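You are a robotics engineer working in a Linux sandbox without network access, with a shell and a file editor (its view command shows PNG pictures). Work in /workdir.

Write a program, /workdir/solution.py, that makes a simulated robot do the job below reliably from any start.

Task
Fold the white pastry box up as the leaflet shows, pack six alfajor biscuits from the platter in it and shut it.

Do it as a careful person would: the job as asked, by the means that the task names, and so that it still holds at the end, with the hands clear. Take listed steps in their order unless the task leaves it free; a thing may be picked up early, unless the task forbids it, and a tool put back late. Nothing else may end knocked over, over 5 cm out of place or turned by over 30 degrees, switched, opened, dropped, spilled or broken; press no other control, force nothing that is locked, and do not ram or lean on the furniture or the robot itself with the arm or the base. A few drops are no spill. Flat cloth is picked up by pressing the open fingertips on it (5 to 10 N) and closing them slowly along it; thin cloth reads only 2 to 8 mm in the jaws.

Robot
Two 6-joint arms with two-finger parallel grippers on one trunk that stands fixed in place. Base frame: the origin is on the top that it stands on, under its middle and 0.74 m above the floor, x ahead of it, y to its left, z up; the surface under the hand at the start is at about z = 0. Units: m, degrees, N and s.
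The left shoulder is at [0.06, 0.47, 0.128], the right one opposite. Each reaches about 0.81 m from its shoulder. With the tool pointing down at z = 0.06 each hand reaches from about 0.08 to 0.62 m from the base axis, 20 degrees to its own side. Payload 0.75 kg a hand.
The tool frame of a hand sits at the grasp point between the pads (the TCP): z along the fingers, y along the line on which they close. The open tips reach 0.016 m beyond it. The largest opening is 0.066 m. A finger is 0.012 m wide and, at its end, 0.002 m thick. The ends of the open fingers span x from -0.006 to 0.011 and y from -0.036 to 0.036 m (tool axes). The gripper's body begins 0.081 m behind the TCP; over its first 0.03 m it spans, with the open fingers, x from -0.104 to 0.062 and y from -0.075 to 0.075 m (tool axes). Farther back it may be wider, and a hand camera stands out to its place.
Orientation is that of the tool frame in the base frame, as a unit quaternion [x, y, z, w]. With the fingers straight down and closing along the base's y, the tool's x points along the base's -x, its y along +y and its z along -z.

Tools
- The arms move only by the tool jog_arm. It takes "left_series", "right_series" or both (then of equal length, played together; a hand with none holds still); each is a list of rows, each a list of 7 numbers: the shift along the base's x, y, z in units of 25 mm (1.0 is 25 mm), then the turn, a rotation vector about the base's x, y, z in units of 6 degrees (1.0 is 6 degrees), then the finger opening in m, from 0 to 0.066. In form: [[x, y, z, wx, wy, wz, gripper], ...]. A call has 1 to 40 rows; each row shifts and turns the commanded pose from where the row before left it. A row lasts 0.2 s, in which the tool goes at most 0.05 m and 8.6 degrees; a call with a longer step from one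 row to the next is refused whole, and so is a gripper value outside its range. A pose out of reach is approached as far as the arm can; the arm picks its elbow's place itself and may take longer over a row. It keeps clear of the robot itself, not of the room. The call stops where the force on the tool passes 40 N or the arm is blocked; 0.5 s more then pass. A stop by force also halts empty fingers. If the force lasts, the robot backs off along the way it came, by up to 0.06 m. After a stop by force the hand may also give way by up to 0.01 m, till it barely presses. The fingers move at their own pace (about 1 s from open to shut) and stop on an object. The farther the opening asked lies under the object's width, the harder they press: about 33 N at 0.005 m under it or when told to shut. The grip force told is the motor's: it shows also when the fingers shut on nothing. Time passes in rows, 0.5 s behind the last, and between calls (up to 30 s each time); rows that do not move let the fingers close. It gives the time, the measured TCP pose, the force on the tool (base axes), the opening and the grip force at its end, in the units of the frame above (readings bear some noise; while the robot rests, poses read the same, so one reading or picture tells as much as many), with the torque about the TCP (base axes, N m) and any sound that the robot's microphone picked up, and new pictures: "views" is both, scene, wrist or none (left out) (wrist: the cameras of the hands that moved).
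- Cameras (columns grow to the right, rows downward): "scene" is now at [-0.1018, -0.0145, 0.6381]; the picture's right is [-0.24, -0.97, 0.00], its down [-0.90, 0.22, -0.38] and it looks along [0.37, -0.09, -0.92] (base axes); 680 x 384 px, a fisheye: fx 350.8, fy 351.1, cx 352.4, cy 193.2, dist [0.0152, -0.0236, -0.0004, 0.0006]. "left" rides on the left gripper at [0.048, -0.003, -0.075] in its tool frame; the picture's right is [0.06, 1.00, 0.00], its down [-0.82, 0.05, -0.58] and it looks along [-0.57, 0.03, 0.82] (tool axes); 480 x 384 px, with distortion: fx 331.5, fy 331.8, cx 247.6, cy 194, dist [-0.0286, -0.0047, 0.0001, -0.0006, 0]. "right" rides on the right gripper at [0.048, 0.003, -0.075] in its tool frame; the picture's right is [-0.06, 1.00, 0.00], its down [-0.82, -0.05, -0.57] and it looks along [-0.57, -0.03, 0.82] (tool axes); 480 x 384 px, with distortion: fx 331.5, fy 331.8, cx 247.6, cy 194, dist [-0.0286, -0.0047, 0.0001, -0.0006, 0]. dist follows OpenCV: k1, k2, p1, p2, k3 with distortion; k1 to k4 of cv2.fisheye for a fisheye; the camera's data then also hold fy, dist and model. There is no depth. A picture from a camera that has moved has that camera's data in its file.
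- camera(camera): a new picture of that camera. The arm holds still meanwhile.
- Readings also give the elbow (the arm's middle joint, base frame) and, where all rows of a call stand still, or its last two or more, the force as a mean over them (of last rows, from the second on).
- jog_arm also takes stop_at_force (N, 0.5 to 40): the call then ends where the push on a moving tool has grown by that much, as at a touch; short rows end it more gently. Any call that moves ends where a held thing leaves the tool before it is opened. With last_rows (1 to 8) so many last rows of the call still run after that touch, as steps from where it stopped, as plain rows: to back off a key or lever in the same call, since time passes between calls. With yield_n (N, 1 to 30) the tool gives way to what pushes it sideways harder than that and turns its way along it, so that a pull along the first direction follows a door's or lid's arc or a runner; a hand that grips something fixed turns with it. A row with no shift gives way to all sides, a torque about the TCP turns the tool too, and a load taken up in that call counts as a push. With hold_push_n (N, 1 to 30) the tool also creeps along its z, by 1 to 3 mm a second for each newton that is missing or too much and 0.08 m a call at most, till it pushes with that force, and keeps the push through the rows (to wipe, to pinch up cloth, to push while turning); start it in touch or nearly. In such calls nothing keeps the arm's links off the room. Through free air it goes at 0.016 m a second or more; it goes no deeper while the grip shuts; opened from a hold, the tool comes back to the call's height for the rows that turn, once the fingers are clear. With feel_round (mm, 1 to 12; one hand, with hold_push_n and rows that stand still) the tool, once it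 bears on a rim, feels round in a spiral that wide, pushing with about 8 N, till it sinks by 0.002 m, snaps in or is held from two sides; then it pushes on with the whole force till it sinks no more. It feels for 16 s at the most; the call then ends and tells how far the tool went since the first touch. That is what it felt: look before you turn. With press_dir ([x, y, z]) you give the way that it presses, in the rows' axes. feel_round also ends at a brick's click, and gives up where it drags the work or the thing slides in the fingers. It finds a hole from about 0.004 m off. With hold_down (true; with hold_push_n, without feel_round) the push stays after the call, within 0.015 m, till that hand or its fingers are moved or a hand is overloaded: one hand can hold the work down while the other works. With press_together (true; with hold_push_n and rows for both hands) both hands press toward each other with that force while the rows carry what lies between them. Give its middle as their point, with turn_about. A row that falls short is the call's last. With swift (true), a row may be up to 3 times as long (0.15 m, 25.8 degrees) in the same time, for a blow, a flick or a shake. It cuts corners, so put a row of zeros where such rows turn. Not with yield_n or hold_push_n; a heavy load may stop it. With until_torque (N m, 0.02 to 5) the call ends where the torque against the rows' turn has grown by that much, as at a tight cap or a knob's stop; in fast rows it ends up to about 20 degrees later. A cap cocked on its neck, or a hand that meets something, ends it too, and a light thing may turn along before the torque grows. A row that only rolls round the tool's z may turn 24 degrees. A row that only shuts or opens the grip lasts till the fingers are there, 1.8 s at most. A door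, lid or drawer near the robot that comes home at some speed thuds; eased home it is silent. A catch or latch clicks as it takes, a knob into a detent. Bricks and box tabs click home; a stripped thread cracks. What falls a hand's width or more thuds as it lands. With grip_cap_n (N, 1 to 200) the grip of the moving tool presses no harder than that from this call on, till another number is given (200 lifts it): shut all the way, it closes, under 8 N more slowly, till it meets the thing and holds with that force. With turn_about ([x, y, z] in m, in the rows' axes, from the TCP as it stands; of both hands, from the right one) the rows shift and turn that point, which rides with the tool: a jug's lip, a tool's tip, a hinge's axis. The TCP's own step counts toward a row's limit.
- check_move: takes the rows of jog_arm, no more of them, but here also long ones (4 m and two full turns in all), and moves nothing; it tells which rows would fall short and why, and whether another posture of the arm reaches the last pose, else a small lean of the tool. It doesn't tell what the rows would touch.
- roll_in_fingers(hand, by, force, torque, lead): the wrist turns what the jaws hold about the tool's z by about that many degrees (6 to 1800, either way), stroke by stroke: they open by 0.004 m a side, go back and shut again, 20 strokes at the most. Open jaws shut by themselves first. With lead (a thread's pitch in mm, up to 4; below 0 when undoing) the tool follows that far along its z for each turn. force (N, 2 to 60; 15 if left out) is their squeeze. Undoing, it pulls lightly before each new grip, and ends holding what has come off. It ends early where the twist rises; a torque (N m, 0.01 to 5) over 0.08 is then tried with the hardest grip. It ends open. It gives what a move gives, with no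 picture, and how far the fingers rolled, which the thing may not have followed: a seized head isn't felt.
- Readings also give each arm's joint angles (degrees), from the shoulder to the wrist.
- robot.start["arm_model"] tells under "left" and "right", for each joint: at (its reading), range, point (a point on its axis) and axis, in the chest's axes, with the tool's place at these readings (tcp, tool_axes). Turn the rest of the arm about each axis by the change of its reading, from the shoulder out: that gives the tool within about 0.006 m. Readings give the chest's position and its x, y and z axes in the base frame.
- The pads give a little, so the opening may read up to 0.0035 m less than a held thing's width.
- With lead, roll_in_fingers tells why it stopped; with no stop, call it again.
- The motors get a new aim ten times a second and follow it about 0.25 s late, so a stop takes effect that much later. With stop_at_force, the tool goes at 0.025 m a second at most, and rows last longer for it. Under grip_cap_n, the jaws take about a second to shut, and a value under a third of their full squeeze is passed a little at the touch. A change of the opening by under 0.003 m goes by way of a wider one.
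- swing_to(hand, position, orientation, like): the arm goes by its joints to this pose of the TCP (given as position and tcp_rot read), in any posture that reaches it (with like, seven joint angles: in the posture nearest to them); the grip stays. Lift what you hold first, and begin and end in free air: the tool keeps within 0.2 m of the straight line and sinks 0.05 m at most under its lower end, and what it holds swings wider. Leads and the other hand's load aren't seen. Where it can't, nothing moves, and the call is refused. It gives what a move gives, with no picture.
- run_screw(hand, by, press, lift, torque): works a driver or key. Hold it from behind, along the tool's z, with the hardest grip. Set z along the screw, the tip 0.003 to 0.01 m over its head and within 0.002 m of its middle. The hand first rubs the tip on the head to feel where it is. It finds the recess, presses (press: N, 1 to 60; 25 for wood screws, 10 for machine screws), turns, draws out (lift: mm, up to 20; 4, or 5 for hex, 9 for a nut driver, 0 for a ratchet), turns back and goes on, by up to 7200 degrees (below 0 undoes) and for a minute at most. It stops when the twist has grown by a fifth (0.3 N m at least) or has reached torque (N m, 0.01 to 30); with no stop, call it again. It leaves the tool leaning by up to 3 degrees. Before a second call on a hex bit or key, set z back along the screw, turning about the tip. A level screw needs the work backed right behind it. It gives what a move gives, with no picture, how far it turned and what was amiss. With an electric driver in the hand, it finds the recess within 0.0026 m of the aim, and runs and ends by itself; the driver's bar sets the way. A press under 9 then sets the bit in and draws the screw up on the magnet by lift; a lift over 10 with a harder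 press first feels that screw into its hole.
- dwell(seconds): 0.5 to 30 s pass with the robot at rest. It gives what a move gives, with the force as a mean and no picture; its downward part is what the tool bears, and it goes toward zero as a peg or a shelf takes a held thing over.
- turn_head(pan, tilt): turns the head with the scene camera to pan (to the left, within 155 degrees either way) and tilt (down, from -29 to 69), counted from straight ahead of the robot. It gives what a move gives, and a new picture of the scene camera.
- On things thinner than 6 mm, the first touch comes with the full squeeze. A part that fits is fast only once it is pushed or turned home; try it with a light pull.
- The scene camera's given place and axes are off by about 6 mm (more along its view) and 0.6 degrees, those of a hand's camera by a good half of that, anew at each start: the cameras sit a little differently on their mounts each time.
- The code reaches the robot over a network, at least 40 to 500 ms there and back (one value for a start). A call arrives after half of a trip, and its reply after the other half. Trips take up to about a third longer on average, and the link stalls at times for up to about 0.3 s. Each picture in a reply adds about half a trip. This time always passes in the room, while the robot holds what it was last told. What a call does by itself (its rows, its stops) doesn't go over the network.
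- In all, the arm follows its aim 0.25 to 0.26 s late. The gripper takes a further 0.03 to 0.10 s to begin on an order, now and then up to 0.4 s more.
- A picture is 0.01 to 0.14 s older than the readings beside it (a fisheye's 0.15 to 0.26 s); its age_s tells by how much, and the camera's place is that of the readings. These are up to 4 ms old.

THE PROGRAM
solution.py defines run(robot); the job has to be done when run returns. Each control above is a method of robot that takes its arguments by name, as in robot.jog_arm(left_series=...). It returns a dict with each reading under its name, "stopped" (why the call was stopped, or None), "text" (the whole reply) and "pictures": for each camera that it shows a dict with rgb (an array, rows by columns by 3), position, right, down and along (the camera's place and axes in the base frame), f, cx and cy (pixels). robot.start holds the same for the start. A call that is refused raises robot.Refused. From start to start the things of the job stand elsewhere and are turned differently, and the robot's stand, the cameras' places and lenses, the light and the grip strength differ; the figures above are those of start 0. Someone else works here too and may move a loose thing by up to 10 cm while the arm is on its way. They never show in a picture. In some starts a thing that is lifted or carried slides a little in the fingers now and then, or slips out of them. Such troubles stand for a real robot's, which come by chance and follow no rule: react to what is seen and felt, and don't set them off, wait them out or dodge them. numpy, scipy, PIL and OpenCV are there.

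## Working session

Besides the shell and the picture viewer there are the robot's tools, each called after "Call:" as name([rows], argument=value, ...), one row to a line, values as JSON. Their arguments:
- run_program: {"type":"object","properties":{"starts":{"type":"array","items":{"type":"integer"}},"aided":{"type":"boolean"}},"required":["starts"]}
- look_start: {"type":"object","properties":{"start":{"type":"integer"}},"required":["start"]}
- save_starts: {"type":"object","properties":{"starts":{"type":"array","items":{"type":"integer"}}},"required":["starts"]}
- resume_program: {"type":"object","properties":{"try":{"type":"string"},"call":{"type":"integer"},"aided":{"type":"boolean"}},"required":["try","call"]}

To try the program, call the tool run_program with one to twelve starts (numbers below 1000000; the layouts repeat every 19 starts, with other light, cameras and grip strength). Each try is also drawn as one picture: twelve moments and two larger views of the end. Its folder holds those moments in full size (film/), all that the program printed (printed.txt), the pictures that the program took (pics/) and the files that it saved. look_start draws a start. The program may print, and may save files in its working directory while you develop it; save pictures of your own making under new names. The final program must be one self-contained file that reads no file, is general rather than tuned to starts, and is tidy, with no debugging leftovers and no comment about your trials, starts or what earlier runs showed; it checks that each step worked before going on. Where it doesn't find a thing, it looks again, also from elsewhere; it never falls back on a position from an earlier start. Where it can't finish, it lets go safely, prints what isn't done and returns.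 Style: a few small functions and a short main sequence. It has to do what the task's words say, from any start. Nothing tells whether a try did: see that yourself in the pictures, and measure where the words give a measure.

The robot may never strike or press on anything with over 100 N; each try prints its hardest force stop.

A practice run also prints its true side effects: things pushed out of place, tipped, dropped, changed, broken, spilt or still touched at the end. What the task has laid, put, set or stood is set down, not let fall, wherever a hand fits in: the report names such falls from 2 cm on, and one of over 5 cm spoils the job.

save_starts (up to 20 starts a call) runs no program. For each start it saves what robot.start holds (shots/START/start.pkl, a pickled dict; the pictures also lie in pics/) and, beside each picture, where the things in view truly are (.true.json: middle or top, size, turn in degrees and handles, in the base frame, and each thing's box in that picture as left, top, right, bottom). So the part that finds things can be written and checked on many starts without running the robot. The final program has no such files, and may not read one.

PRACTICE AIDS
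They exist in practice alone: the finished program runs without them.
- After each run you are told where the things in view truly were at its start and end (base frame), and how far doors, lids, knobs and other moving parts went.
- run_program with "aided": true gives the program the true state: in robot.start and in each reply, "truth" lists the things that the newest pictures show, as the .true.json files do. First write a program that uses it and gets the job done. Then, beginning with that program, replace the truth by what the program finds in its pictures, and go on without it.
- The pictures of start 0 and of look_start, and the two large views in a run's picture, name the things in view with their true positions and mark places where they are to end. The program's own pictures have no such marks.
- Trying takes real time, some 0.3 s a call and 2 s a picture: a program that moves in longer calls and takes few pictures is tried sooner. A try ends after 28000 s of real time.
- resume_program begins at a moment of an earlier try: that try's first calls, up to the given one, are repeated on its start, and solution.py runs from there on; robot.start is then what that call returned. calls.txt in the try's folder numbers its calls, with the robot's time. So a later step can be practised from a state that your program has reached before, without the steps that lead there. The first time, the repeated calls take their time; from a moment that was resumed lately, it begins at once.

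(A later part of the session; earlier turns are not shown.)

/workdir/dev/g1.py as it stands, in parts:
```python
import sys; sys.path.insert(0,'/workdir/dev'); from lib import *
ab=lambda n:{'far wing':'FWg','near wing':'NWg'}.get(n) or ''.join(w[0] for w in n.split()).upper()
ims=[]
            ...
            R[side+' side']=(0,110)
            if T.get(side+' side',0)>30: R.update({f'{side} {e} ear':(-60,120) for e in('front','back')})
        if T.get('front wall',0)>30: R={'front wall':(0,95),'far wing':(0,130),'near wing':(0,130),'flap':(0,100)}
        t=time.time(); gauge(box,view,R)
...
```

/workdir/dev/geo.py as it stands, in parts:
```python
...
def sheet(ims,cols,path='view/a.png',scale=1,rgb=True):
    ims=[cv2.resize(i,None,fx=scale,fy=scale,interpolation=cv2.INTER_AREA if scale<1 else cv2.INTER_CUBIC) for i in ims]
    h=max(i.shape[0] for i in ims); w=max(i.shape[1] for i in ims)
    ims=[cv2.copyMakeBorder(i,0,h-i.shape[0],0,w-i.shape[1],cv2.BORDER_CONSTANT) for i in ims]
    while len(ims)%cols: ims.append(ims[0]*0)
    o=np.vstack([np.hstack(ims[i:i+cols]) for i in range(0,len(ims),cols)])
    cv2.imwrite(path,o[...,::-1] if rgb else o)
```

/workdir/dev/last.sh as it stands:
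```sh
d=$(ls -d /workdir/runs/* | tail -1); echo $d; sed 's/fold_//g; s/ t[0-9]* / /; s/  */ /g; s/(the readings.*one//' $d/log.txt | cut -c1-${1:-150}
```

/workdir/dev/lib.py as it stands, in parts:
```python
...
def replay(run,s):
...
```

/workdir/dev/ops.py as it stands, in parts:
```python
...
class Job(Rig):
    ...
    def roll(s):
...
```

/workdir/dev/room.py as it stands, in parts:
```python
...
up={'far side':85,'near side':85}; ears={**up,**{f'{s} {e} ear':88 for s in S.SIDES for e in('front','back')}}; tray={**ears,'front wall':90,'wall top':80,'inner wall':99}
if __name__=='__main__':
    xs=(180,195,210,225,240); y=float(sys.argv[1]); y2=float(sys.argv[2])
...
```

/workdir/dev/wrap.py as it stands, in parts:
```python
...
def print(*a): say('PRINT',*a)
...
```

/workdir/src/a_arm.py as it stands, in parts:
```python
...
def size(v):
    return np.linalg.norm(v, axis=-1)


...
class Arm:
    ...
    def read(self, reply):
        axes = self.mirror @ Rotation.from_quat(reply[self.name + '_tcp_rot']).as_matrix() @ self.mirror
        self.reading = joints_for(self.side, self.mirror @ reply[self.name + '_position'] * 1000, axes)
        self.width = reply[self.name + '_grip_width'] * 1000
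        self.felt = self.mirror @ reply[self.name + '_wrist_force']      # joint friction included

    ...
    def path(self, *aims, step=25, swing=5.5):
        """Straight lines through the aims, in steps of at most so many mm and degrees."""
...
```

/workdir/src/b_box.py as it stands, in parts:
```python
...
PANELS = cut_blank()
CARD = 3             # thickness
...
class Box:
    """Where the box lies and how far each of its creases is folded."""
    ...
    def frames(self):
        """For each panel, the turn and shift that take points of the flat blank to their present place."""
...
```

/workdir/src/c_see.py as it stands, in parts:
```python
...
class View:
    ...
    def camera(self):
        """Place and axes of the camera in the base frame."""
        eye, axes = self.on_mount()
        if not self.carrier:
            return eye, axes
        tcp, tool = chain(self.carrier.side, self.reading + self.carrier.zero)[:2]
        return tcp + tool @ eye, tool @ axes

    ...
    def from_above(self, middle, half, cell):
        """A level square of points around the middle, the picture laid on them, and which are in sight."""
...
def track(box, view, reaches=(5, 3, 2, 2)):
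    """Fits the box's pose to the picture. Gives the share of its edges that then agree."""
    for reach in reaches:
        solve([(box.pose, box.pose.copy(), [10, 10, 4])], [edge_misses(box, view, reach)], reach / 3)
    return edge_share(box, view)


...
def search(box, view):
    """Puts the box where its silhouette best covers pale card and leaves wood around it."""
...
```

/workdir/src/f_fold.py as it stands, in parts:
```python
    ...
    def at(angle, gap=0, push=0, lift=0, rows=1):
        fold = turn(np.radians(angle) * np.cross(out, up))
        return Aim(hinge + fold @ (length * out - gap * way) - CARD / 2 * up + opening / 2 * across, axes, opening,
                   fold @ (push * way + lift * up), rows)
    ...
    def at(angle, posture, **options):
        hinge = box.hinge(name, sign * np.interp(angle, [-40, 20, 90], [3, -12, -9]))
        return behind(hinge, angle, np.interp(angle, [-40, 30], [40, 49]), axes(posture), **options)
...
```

View /workdir/view/a.png

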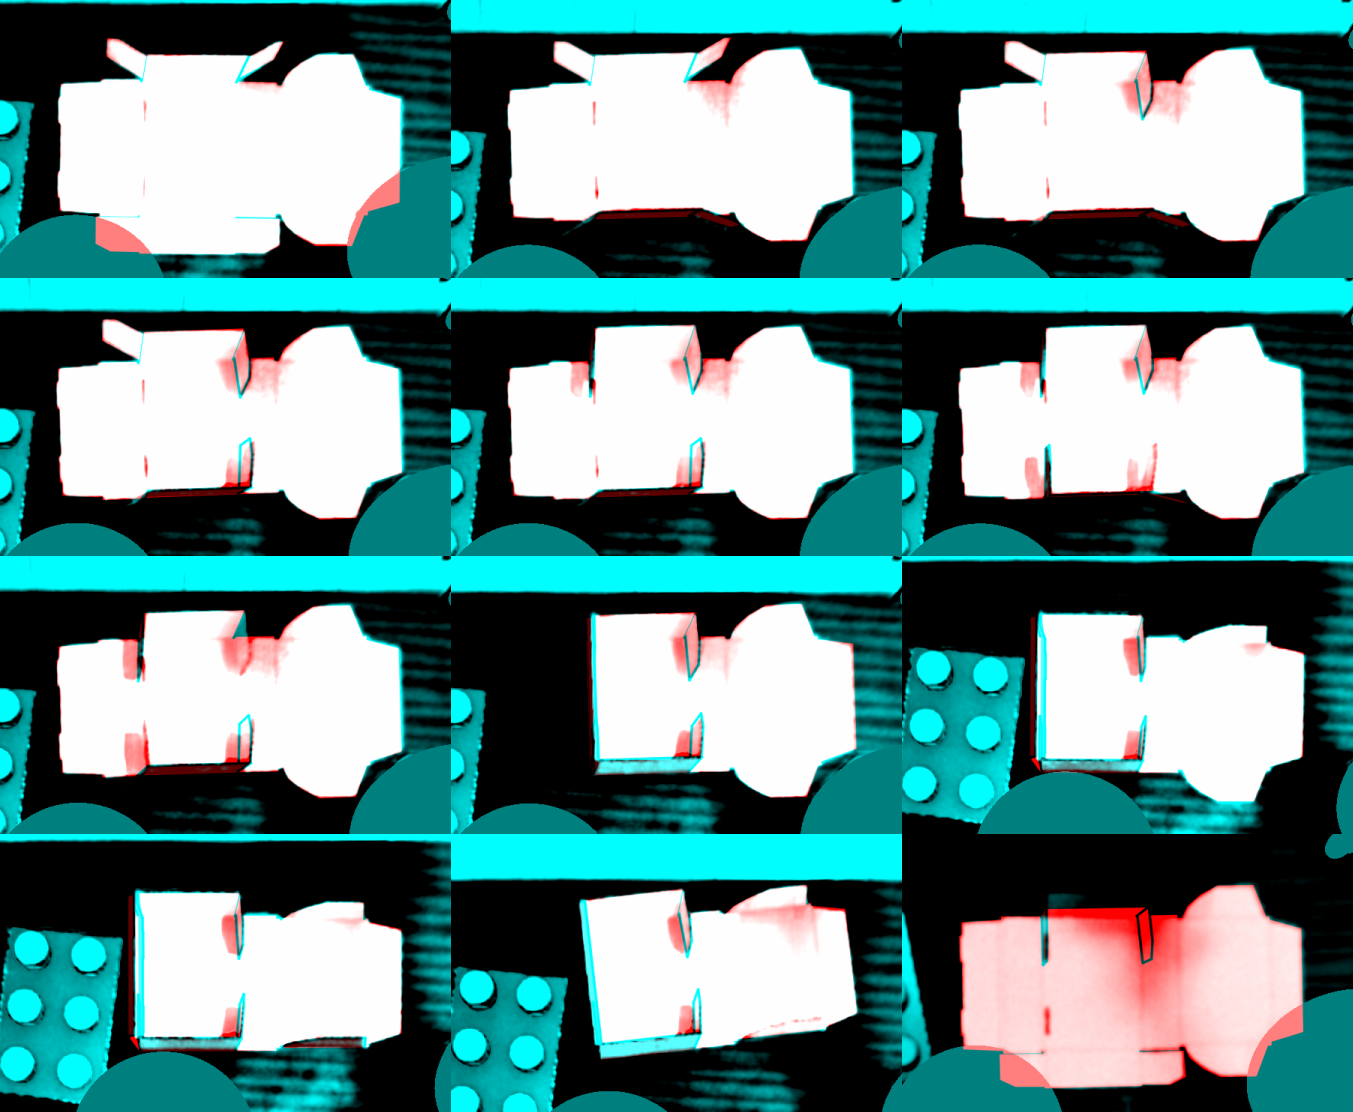

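```bash
cd /workdir; cat > dev/g2.py <<'E'
import sys; sys.path.insert(0,'/workdir/dev'); from lib import *
ab=lambda n:{'far wing':'FWg','near wing':'NWg'}.get(n) or ''.join(w[0] for w in n.split()).upper()
D=[]
for s in (14,13,12,4,5,17):
    seen=set()
    for i,rig,view,st in replay(44,s):
        T={k:v for k,v in st['truth'].items() if k in PANELS}; key=tuple(round(v/10) for k,v in sorted(T.items()) if abs(v)>15)
        if view.carrier or not key or key in seen or (s,i) in((13,206),(14,220)): continue
        seen.add(key); rig.head[:]=st['head']; box=Box(st['pose']); box.angle.update(T); sh=track(box,view)
        if sh<.4: search(box,view); sh=track(box,view,(6,4,3,2,2))
        R={}
        for side in ('far','near'):
            R[side+' side']=(0,110)
            if T.get(side+' side',0)>30: R.update({f'{side} {e} ear':(-45,120) for e in('front','back')})
        if T.get('front wall',0)>30: R={'front wall':(0,95),'far wing':(0,130),'near wing':(0,130),'flap':(0,100)}
        grid,top,shown=view.from_above([*box.at(0,50,0)[:2],0],260,1)
        D.append((s,i,box,view.camera()[0],grid[0,0],top,shown,R))
def sil(box, eye, corner, count, outer, width):
    image, faces = np.zeros((count, count), np.uint8), []
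    for (axes, shift), (_, outline) in zip(box.frames().values(), PANELS.values()):
        rays = shift + outline @ axes[:, :2].T + CARD / 2 * axes[:, 2] - eye
        cells = ((eye - rays * eye[2] / rays[:, 2:])[:, :2] - corner[:2])[:, ::-1]
        faces.append((axes[2, 2] < .95, -size(rays.mean(0)), rays[0] @ axes[:, 2] < 0, np.int32(8 * cells)))
    for raised, _, inner, cells in sorted(faces, key=lambda face: face[:2]):
        cv2.fillPoly(image, [cells], 200 if inner else outer, cv2.LINE_AA, 3)
        if raised: cv2.polylines(image, [np.roll(cells, -1, 0)], False, 0, width, cv2.LINE_AA, 3)
    return image
def test(V,outer=70,width=2):
    E={v:[] for v in V}
    for s,i,box,eye,corner,top,shown,R in D:
        l=np.log(top); ev=[]
        for w,sg,cl in V:
            e=l[...,2]-(1-w)*l[...,0]; e=e-cv2.GaussianBlur(e,(0,0),sg); ev.append((np.clip(e,-cl,cl)*shown).ravel())
        ev=np.float32(ev)
        for n in R:
            t=box.angle[n]; A=np.arange(*R[n],3.); S=[]
            for box.angle[n] in A: S.append(ev@np.float32(sil(box,eye,corner,len(top),outer,width)).ravel())
            box.angle[n]=t
            for v,k in zip(V,np.argmax(S,0)): E[v].append((A[k]-t,s,i,ab(n),t))
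    for v,e in E.items():
        d=np.array([x[0] for x in e]); print(outer,width,v,len(d),'med %.1f'%np.median(abs(d)),'>8:',(abs(d)>8).sum(),'>25:',(abs(d)>25).sum(),' '.join(f'{s}.{i}{n}{t:.0f}{x:+.0f}' for x,s,i,n,t in e if abs(x)>25)[:170])
    return E
if __name__=='__main__':
    V=[(w,sg,cl) for w in (0,.3,1) for sg in (3,7) for cl in(.1,1)]
    test(V); test(V[4:8],30); test(V[4:8],70,3)
E
time python3 dev/g2.py
```

```text
70 2 (0, 3, 0.1) 160 med 3.1 >8: 24 >25: 19 14.99NFE-26+119 14.108NFE-26+119 14.117NFE-26+119 14.126NFE-26+119 14.170FW90-90 14.232FW90-90 13.113NFE-24+117 13.122FFE-31+124 13.122NFE-23+116 13.130NFE-23+116 13.136N
70 2 (0, 3, 1) 160 med 3.1 >8: 24 >25: 18 14.99NFE-26+119 14.108NFE-26+113 14.117NFE-26+113 14.126NFE-26+119 14.170FW90-86 13.113NFE-24+117 13.122FFE-31+124 13.122NFE-23+116 13.130NFE-23+116 13.136NFE-23+116 13.1
70 2 (0, 7, 0.1) 160 med 2.8 >8: 24 >25: 19 14.99NFE-26+116 14.108NFE-26+116 14.117NFE-26+116 14.126NFE-26+116 14.170FW90-80 14.206FW90-90 14.232FW90-90 13.113NFE-24+114 13.122NFE-23+116 13.130NFE-23+116 13.136NFE-
70 2 (0, 7, 1) 160 med 2.9 >8: 24 >25: 17 14.99NFE-26+116 14.108NFE-26+116 14.117NFE-26+116 14.126NFE-26+116 14.232FW90-90 13.113NFE-24+114 13.122FFE-31+124 13.122NFE-23+116 13.136NFE-23+116 13.151NFE-23+116 13.1
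70 2 (0.3, 3, 0.1) 160 med 3.2 >8: 28 >25: 24 14.99NFE-26+119 14.108NFE-26+113 14.117NFE-26+113 14.126NFE-26+113 14.170FW90-90 14.232FW90-90 13.113FFE-31+124 13.113NFE-24+117 13.122FFE-31+124 13.122NFE-23+116 13.130F
70 2 (0.3, 3, 1) 160 med 3.2 >8: 28 >25: 23 14.99NFE-26+113 14.108NFE-26+113 14.117NFE-26+113 14.126NFE-26+113 14.170FW90-86 14.232FW90-90 13.113FFE-31+124 13.113NFE-24+117 13.122FFE-31+124 13.122NFE-23+116 13.130F
70 2 (0.3, 7, 0.1) 160 med 3.1 >8: 30 >25: 27 14.99NFE-26+116 14.108NFE-26+116 14.117NFE-26+116 14.126NFE-26+116 14.170FW90-78 14.191FW90-90 14.206FW90-90 14.232FW90-90 13.113FFE-31+124 13.113NFE-24+114 13.122FFE-31+
70 2 (0.3, 7, 1) 160 med 3.1 >8: 28 >25: 22 14.99NFE-26+116 14.108NFE-26+116 14.117NFE-26+116 14.126NFE-26+116 14.232FW90-90 13.113FFE-31+124 13.122FFE-31+124 13.122NFE-23+116 13.130FFE-24+116 13.130FBE85+32 13.136
70 2 (1, 3, 0.1) 160 med 3.7 >8: 39 >25: 27 14.99NFE-26+113 14.108NFE-26+113 14.117NFE-26+113 14.126NFE-26+113 14.170FW90-86 14.232FW90-90 13.92FFE-31+124 13.113FFE-31+124 13.113NFE-24+111 13.122FFE-31+124 13.122NF
70 2 (1, 3, 1) 160 med 3.7 >8: 36 >25: 25 14.99NFE-26+113 14.108NFE-26+113 14.117NFE-26+113 14.126NFE-26+113 14.170FW90-86 14.232FW90-80 13.92FFE-31+124 13.113FFE-31+124 13.122FFE-31+124 13.122NFE-23+110 13.130FF
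70 2 (1, 7, 0.1) 160 med 3.9 >8: 47 >25: 35 14.99NFE-26+116 14.108NFE-26+116 14.117NFE-26+116 14.126FFE84-105 14.126NFE-26+116 14.135FFE84-105 14.191FW90-90 14.206FW90-90 14.206NWg91-73 14.232FW90-90 13.92FS84-27 1
70 2 (1, 7, 1) 160 med 3.6 >8: 42 >25: 29 14.99NFE-26+113 14.108NFE-26+113 14.117NFE-26+113 14.126NFE-26+113 14.232FW90-80 13.92FFE-31+124 13.113FFE-31+124 13.122FFE-31+124 13.122NFE-23+113 13.130FFE-24+116 13.13
30 2 (0.3, 3, 0.1) 160 med 3.2 >8: 27 >25: 23 14.99NFE-26+119 14.108NFE-26+116 14.117NFE-26+116 14.126NFE-26+119 14.170FW90-86 14.232FW90-90 13.113FFE-31+124 13.113NFE-24+114 13.122FFE-31+124 13.122NFE-23+116 13.130F
30 2 (0.3, 3, 1) 160 med 3.1 >8: 27 >25: 23 14.99NFE-26+119 14.108NFE-26+116 14.117NFE-26+116 14.126NFE-26+119 14.170FW90-86 14.232FW90-84 13.113FFE-31+124 13.113NFE-24+114 13.122FFE-31+124 13.122NFE-23+116 13.130F
30 2 (0.3, 7, 0.1) 160 med 3.0 >8: 30 >25: 27 14.99NFE-26+116 14.108NFE-26+116 14.117NFE-26+116 14.126NFE-26+116 14.170FW90-68 14.191FW90-90 14.206FW90-90 14.232FW90-90 13.113FFE-31+124 13.113NFE-24+114 13.122FFE-31+
30 2 (0.3, 7, 1) 160 med 3.0 >8: 30 >25: 24 14.99NFE-26+116 14.108NFE-26+116 14.117NFE-26+116 14.126NFE-26+116 14.232FW90-84 13.92FFE-31+124 13.113FFE-31+124 13.113NFE-24+114 13.122FFE-31+124 13.122NFE-23+116 13.13
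70 3 (0.3, 3, 0.1) 160 med 3.3 >8: 32 >25: 24 14.99NFE-26+110 14.108NFE-26+110 14.117NFE-26+113 14.126NFE-26+113 14.170FW90-90 14.232FW90-86 13.113FFE-31+124 13.113NFE-24+111 13.122FFE-31+124 13.122NFE-23+110 13.130F
70 3 (0.3, 3, 1) 160 med 3.3 >8: 31 >25: 23 14.99NFE-26+110 14.108NFE-26+110 14.117NFE-26+113 14.126NFE-26+113 14.170FW90-90 14.232FW90-90 13.113FFE-31+124 13.113NFE-24+111 13.122FFE-31+124 13.122NFE-23+110 13.130F
70 3 (0.3, 7, 0.1) 160 med 3.3 >8: 31 >25: 25 14.99NFE-26+116 14.108NFE-26+116 14.117NFE-26+116 14.126NFE-26+116 14.170FW90-90 14.206FW90-90 14.232FW90-90 13.113FFE-31+124 13.113NFE-24+114 13.122FFE-31+124 13.122NFE-
70 3 (0.3, 7, 1) 160 med 3.2 >8: 29 >25: 22 14.99NFE-26+116 14.108NFE-26+116 14.117NFE-26+116 14.126NFE-26+116 14.170FW90-90 14.232FW90-90 13.113FFE-31+124 13.122FFE-31+124 13.122NFE-23+116 13.130FFE-24+116 13.136F
real	0m43.809s
user	0m52.081s
sys	0m0.795s
```

```bash
cd /workdir; python3 - <<'E'
s=open('dev/g2.py').read()
s=s.replace("""    for raised, _, inner, cells in sorted(faces, key=lambda face: face[:2]):
""","""    for sg in (-1,1):
        rays=np.array([box.at(sg*x,y,2) for x,y in ((32,-57.3),(66,-57.3),(66,-61.7),(32,-61.7))])-eye
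        faces.append((False,0,None,np.int32(8*((eye - rays * eye[2] / rays[:, 2:])[:, :2] - corner[:2])[:, ::-1])))
    for raised, _, inner, cells in sorted(faces, key=lambda face: face[:2]):
""").replace("200 if inner else outer","0 if inner is None else 200 if inner else outer").replace("R={'front wall':(0,95),","R={")
s=s[:s.index("if __name__")]+'''if __name__=='__main__':
    V=[(w,sg,cl) for w in (-.2,0,.2) for sg in (4,8) for cl in(1,)]
    test(V); test(V[2:4],120); test(V[2:4],70,1)
    ims=[]
    for s,i,box,eye,corner,top,shown,R in D:
        if (s,i) in ((14,108),(13,122),(13,175),(14,142)):
            l=np.log(top); e=l[...,2]-l[...,0]; e=e-cv2.GaussianBlur(e,(0,0),7); m=sil(box,eye,corner,len(top),70,2)
            ims+=[x[100:420,180:480][::-1,::-1] for x in (np.uint8(np.clip(top,0,255)),np.uint8(np.dstack([np.clip(128+e*600,0,255)]*3)),np.dstack([m]*3))]
    geo.sheet(ims,6,scale=.85)
'''
open('dev/g2.py','w').write(s)
E
time python3 dev/g2.py
```

```text
70 2 (-0.2, 4, 1) 155 med 3.0 >8: 13 >25: 2 13.208FWg0+62 13.208NWg0+93
70 2 (-0.2, 8, 1) 155 med 2.8 >8: 14 >25: 2 13.208FWg0+62 13.208NWg0+99
70 2 (0, 4, 1) 155 med 2.9 >8: 11 >25: 2 13.208FWg0+62 13.208NWg0+102
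70 2 (0, 8, 1) 155 med 2.7 >8: 14 >25: 2 13.208FWg0+62 13.208NWg0+99
70 2 (0.2, 4, 1) 155 med 2.9 >8: 13 >25: 3 13.151FFE-24+117 13.208FWg0+62 13.208NWg0+102
70 2 (0.2, 8, 1) 155 med 2.8 >8: 20 >25: 6 13.122FFE-31+124 13.130FBE85+32 13.151FFE-24+120 13.208FWg0+62 13.208NWg0+99 13.208F0+90
120 2 (0, 4, 1) 155 med 2.9 >8: 11 >25: 2 13.208FWg0+62 13.208NWg0+102
120 2 (0, 8, 1) 155 med 2.8 >8: 13 >25: 2 13.208FWg0+62 13.208NWg0+99
70 1 (0, 4, 1) 155 med 2.7 >8: 10 >25: 2 13.208FWg0+66 13.208NWg0+105
70 1 (0, 8, 1) 155 med 2.5 >8: 11 >25: 2 13.208FWg0+62 13.208NWg0+105
real	0m53.781s
user	1m0.760s
sys	0m0.778s
```

View /workdir/view/a.png

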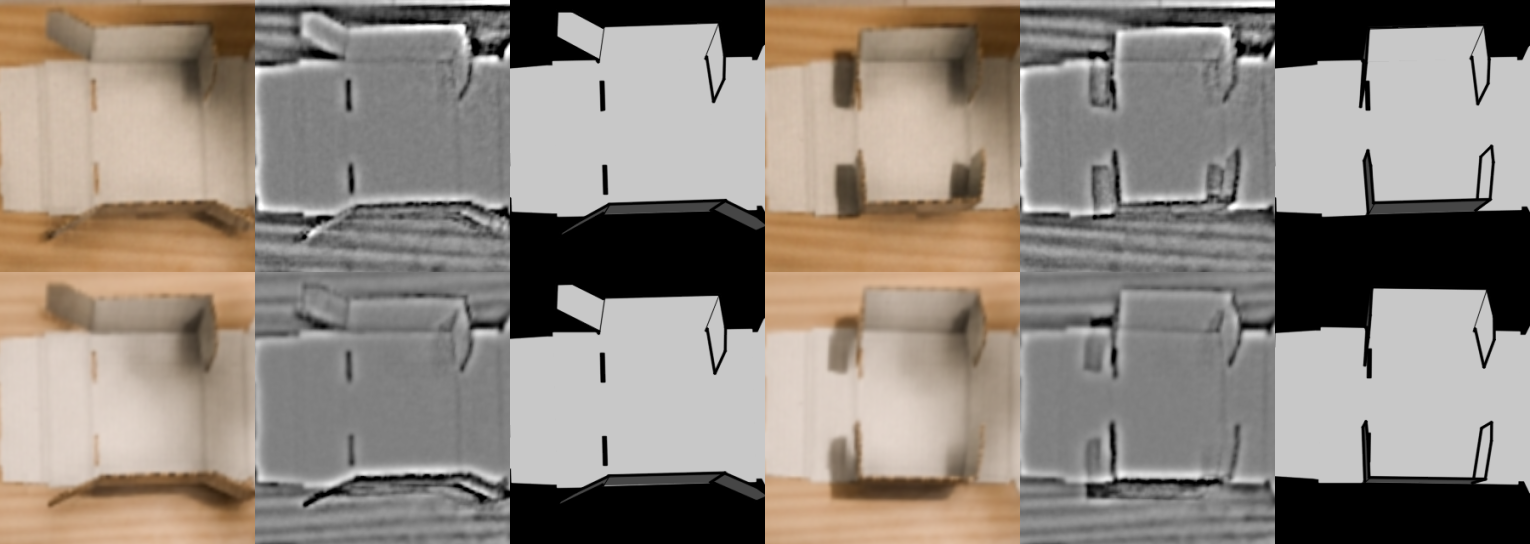

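```bash
cd /workdir; awk '/## fold_wing far 0/{f=1} f{print}' runs/044_start14/log.txt | grep -v "park\|lift\|seen" | sed 's/fold_//g; s/ t[0-9]* / /; s/  */ /g; s/(the readings.*one//; s/stopped in row/STOP/; s/the force on the tool passed its limit at//' | cut -c1-130 | head -60
```

```text
## wing far 0
177 wing>hold>over F(168 -191 10) e(0.1 0.3 -1.7) f(1 -3 5) g24 | FBE=86 NBE=85
178 wing>hold F(168 -191 3) e(-0.9 0.2 4.7) f(1 -3 25) g24 | 
179 wing>peel>over K(289 -216 14) e(-0.9 -0.5 0.1) f(2 1 4) g66 | 
180 wing>peel K(282 -216 7) e(4.2 0.2 2.1) f(11 5 2) g66 | 
181 wing>peel K(282 -216 7) e(1.2 -0.2 1.9) f(17 1 16) g66 F(168 -191 3) e(-0.8 0.2 4.4) f(-9 4 23) g24 | 
182 wing>peel K(277 -216 27) e(-0.2 -0.8 -0.3) f(20 7 -2) g66 | FWg=24
183 wing>peel K(292 -216 27) e(-0.4 0.2 -0.5) f(-6 -6 0) g66 F(168 -191 3) e(-1.2 0.1 4.7) f(1 -3 24) g24 | FWg=7
184 wing>bend>over K(324 -232 7) e(0.8 -0.8 -0.2) f(1 2 3) g0 | 
185 wing>bend K(310 -231 1) e(3.0 0.3 1.9) f(15 7 0) g0 | 
186 wing>bend K(276 -231 34) e(0.0 0.6 2.2) f(9 4 1) g0 | FWg=86
187 wing>bend K(240 -231 6) e(-1.5 -1.2 2.6) f(5 0 34) g0 | FWg=172
188 wing>bend K(284 -231 30) e(-1.2 0.7 -0.5) f(-6 -5 1) g0 | FWg=92
191 box (189 -26 179) moved (-0.3 -0.4 -0.3) err (-0.6 3.5 0.0) share 0.68
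## end FW=90 WT=82 IW=97 FS=90 FFE=90 FBE=86 FWg=91 NS=89 NFE=90 NBE=85
## wing near 0
192 wing>hold>over F(207 -191 10) e(-0.7 0.4 -0.5) f(1 -3 4) g24 | 
193 wing>hold F(207 -191 3) e(-1.1 -0.4 4.2) f(2 -9 24) g24 | 
194 wing>peel>over K(85 -215 14) e(0.5 -0.3 0.1) f(-1 1 4) g66 | 
195 wing>peel K(92 -215 7) e(-5.2 -0.5 1.5) f(-11 -3 21) g66 | 
196 wing>peel K(92 -215 7) e(-5.0 -0.7 1.2) f(-22 -1 23) g66 F(207 -191 3) e(-1.2 -0.3 4.4) f(8 0 24) g24 | 
197 wing>peel K(97 -215 27) e(-0.7 -2.0 -1.2) f(-14 -1 -6) g66 | NWg=25
198 wing>peel K(82 -215 27) e(1.0 0.7 0.6) f(1 -6 1) g66 F(207 -191 3) e(-1.0 -0.3 4.2) f(-5 15 20) g24 | NWg=7
199 wing>bend>over K(49 -229 7) e(0.2 -0.1 0.9) f(1 1 4) g0 | 
200 wing>bend K(63 -230 1) e(-4.1 1.1 0.9) f(-12 4 5) g0 | 
201 wing>bend K(98 -230 34) e(-0.5 1.2 1.7) f(-7 7 3) g0 | NWg=81 B(192 -29 180)
202 wing>bend K(134 -230 6) e(-0.3 -2.0 1.6) f(-7 -9 33) g0 | NWg=172
203 wing>bend K(89 -230 30) e(1.1 0.7 -0.5) f(3 -6 1) g0 | NWg=91
206 box (190 -26 180) moved (1.2 0.1 0.8) err (-1.9 3.6 0.5) share 0.53
## end FW=90 WT=82 IW=97 FS=90 FFE=90 FBE=86 FWg=91 NS=89 NFE=90 NBE=85 NWg=91
207 bring_box>drag F(190 -20 13) e(-2.9 0.3 0.7) f(1 -2 4) g0 K(190 -241 13) e(-0.7 -0.8 -1.6) f(0 0 6) g0 | 
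208 bring_box>drag F(190 -20 3) e(-1.3 -0.5 1.1) f(0 2 14) g0 K(190 -241 3) e(-1.5 0.0 0.8) f(-3 -2 18) g0 | 
209 bring_box>drag F(234 -26 3) e(1.2 0.5 1.1) f(-2 15 13) g0 K(265 -245 3) e(1.2 -0.4 1.3) f(-13 -4 14) g0 | F=1 B(238 -36 186)
212 box (237 -32 186) moved (2.0 -0.1 -1.7) err (-0.9 3.8 0.1) share 0.64
## flap 0
213 flap>hold>over F(254 -186 10) e(-1.1 0.6 -1.6) f(1 -5 3) g0 | 
214 flap>hold F(254 -186 3) e(-1.1 -1.1 1.5) f(2 -4 24) g0 | B(238 -38 186)
215 flap>peel>over K(267 -304 11) e(-1.2 0.2 0.2) f(1 0 5) g30 | 
216 flap>peel K(266 -297 4) e(-2.0 -5.6 1.0) f(-16 -20 25) g31 | 
217 flap>peel K(264 -299 6) e(0.0 0.0 0.0) f(0 3 4) g34 F(253 -187 5) e(0.0 0.0 0.0) f(-4 11 -0) g0 STOP 4 (right hand):  40 N  | 
PRINT flap: STOP 4 (right hand):  40 N 
220 box (237 -34 186) moved (0.1 -1.8 0.2) err (-1.1 3.5 0.1) share 0.64
## end FW=90 WT=82 IW=97 FS=90 FFE=90 FBE=86 FWg=91 NS=89 NFE=90 NBE=85 NWg=90
## flap 1
221 flap>hold>over F(255 -188 10) e(-1.2 0.3 -0.8) f(0 -4 5) g0 | 
222 flap>hold F(255 -188 3) e(-2.6 0.5 1.4) f(2 -10 26) g0 | 
223 flap>peel>over K(268 -306 11) e(-1.0 0.5 -0.5) f(1 2 5) g30 | 
224 flap>peel K(267 -299 4) e(0.1 -5.7 1.1) f(-13 -16 18) g32 | 
225 flap>peel K(267 -299 4) e(-0.3 0.4 1.2) f(-6 -22 13) g32 F(255 -188 3) e(-2.3 0.4 1.6) f(1 6 17) g0 | 
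226 flap>peel K(266 -291 29) e(-0.1 -2.5 -2.2) f(3 -15 -4) g32 | F=31
227 flap>peel K(268 -309 29) e(-0.9 -0.6 0.4) f(7 5 -3) g30 F(255 -188 3) e(-2.6 0.4 1.4) f(-1 -2 28) g0 | F=10
228 flap>bend>over K(270 -323 7) e(0.3 -1.9 0.4) f(1 0 4) g0 | 
229 flap>bend K(270 -315 2) e(0.0 0.0 0.0) f(0 3 -1) g0 STOP 4 (right hand):  40 N  | F=12
PRINT flap: STOP 4 (right hand):  40 N 
232 box (237 -33 187) moved (0.2 0.9 0.1) err (-0.4 4.0 0.2) share 0.59
## end FW=90 WT=82 IW=97 F=12 FS=90 FFE=90 FBE=86 FWg=91 NS=89 NFE=90 NBE=85 NWg=90
Traceback (most recent call last):
 File "solution.py", line 1276, in run
 try: _run(w)
 ~~~~^^^
```

```bash
cd /workdir; for s in 12 13 14 4 5 17; do grep "side>peel K" runs/044_start$s/log.txt | sed 's/fold_//g; s/ t[0-9]* / /; s/  */ /g; s/side>peel//; s/F(.*g[0-9]* //; s/ g66//; s/^[0-9]* *K([-0-9 ]*)//' | awk -v s=$s '{printf "%s ", $0; if (NR%4==0) print " <"s}' | cut -c1-190; done; grep -h "bend K" runs/044_start*/log.txt | grep " 1) e" | sed 's/.*K(/K(/' | cut -c1-60 | paste - - -
```

```text
 e(2.8 -0.3 0.2) f(10 8 -1) |   e(0.9 -0.7 -0.1) f(20 5 14) |   e(0.8 -2.5 -1.1) f(19 4 -2) | FS=25  e(0.2 0.7 -0.1) f(-6 -8 -0) | FS=7  <12
 e(-6.3 -0.2 1.5) f(-9 -3 21) |   e(-3.6 -0.9 1.3) f(-19 2 23) |   e(12.6 -3.3 -1.8) f(0 1 -7) |   e(-0.5 3.4 1.7) f(0 8 -4) |   <12
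 e(-6.2 -1.5 1.3) f(-9 -9 16) |   e(-2.3 -1.8 1.5) f(-19 -2 23) |   e(1.4 -2.5 -3.1) f(-14 -2 -6) | NS=21  e(0.5 0.8 0.1) f(1 8 -2) | NS=4  <12
 e(3.8 -0.1 0.0) f(10 9 -0) |   e(0.5 0.0 -0.1) f(19 6 13) |   e(0.8 -2.9 -2.1) f(21 8 -1) | FS=23  e(-0.1 -1.8 -0.1) f(-7 -9 -1) | FS=6  <13
 e(-4.5 -0.8 1.1) f(-7 -6 12) |   e(-3.7 -1.3 1.0) f(-19 1 21) |   e(0.6 -3.1 -2.6) f(-15 -3 -5) | NS=22  e(0.2 0.5 0.3) f(0 10 -4) | NS=5  <13
 e(5.3 0.1 2.6) f(10 8 1) |   e(3.6 -0.6 2.6) f(21 6 17) |   e(1.4 -2.6 -2.3) f(22 8 -2) | FS=20  e(0.6 -0.2 0.4) f(-6 -7 -1) | FS=4  <14
 e(-6.0 -0.4 2.0) f(-8 -5 24) |   e(-6.0 -0.5 1.8) f(-22 -1 26) |   e(-0.8 -1.8 -3.0) f(-16 0 -5) | FS=83 NS=20  e(0.5 -0.3 -0.6) f(0 9 -4) | NS=4  <14
 e(4.3 -1.6 1.4) f(7 4 1) |   e(0.9 -0.1 1.4) f(13 1 16) |   e(0.6 -1.6 -0.7) f(17 4 -3) | FS=24  e(2.3 0.7 1.0) f(-8 -8 -0) | FS=6  <4
 e(-6.5 -0.1 2.0) f(-7 -5 17) |   e(-3.2 -0.7 1.8) f(-16 0 17) |   e(4.6 -2.6 -0.4) f(-1 -2 -6) | NS=4  e(1.7 0.6 3.4) f(1 9 -2) |   <4
 e(4.0 -1.4 1.0) f(10 6 1) |   e(2.2 -1.2 0.9) f(19 0 15) | B(184 -139 177)  e(2.0 -2.8 0.1) f(17 0 -2) | FS=25  e(-0.4 -0.1 0.5) f(-7 -6 -2) | FS=7  <5
 e(-6.4 -0.5 0.7) f(-7 -3 17) |   e(-4.6 -0.6 0.6) f(-19 -1 19) |   e(-0.7 -1.2 -2.6) f(-15 -1 -6) | NS=22  e(0.4 1.9 1.4) f(1 7 -4) | NS=5  <5
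 e(4.0 -0.8 3.5) f(12 8 3) |   e(3.5 -1.4 3.4) f(21 2 17) | B(189 -132 180)  e(3.4 -2.3 -1.8) f(22 4 -2) | FS=20  e(-1.6 1.3 -1.2) f(-8 -8 -0) | FS=4  <17
 e(-5.5 0.7 1.3) f(-7 -6 16) |   e(-5.4 0.7 1.2) f(-21 4 24) |   e(1.4 -0.6 -1.5) f(-14 2 -6) | NS=23  e(1.5 -0.6 0.4) f(1 10 -4) | NS=6  <17
K(322 -176 1) e(4.7 0.3 0.5) f(16 8 -2) g0   | FS=8	K(82 -176 1) e(-2.2 0.3 1.3) f(-8 6 2) g0   | 	K(322 -175 1) e(4.0 -0.2 -0.3) f(16 10 -3) g0   | 
K(323 -176 1) e(3.6 -0.2 2.6) f(13 7 1) g0   | 	K(84 -178 1) e(-3.1 -0.1 1.8) f(-9 5 2) g0   | 	K(310 -231 1) e(3.0 0.3 1.9) f(15 7 0) g0   | 
K(63 -230 1) e(-4.1 1.1 0.9) f(-12 4 5) g0   | 	K(322 -165 1) e(5.7 0.2 3.6) f(17 8 2) g0   | 	K(87 -177 1) e(-1.3 -0.0 1.4) f(-6 7 3) g0   | NS=5
K(83 -177 1) e(-3.5 0.0 1.7) f(-10 6 6) g0   | 	K(88 -175 1) e(-3.3 0.8 0.7) f(-8 7 2) g0   | 	
```

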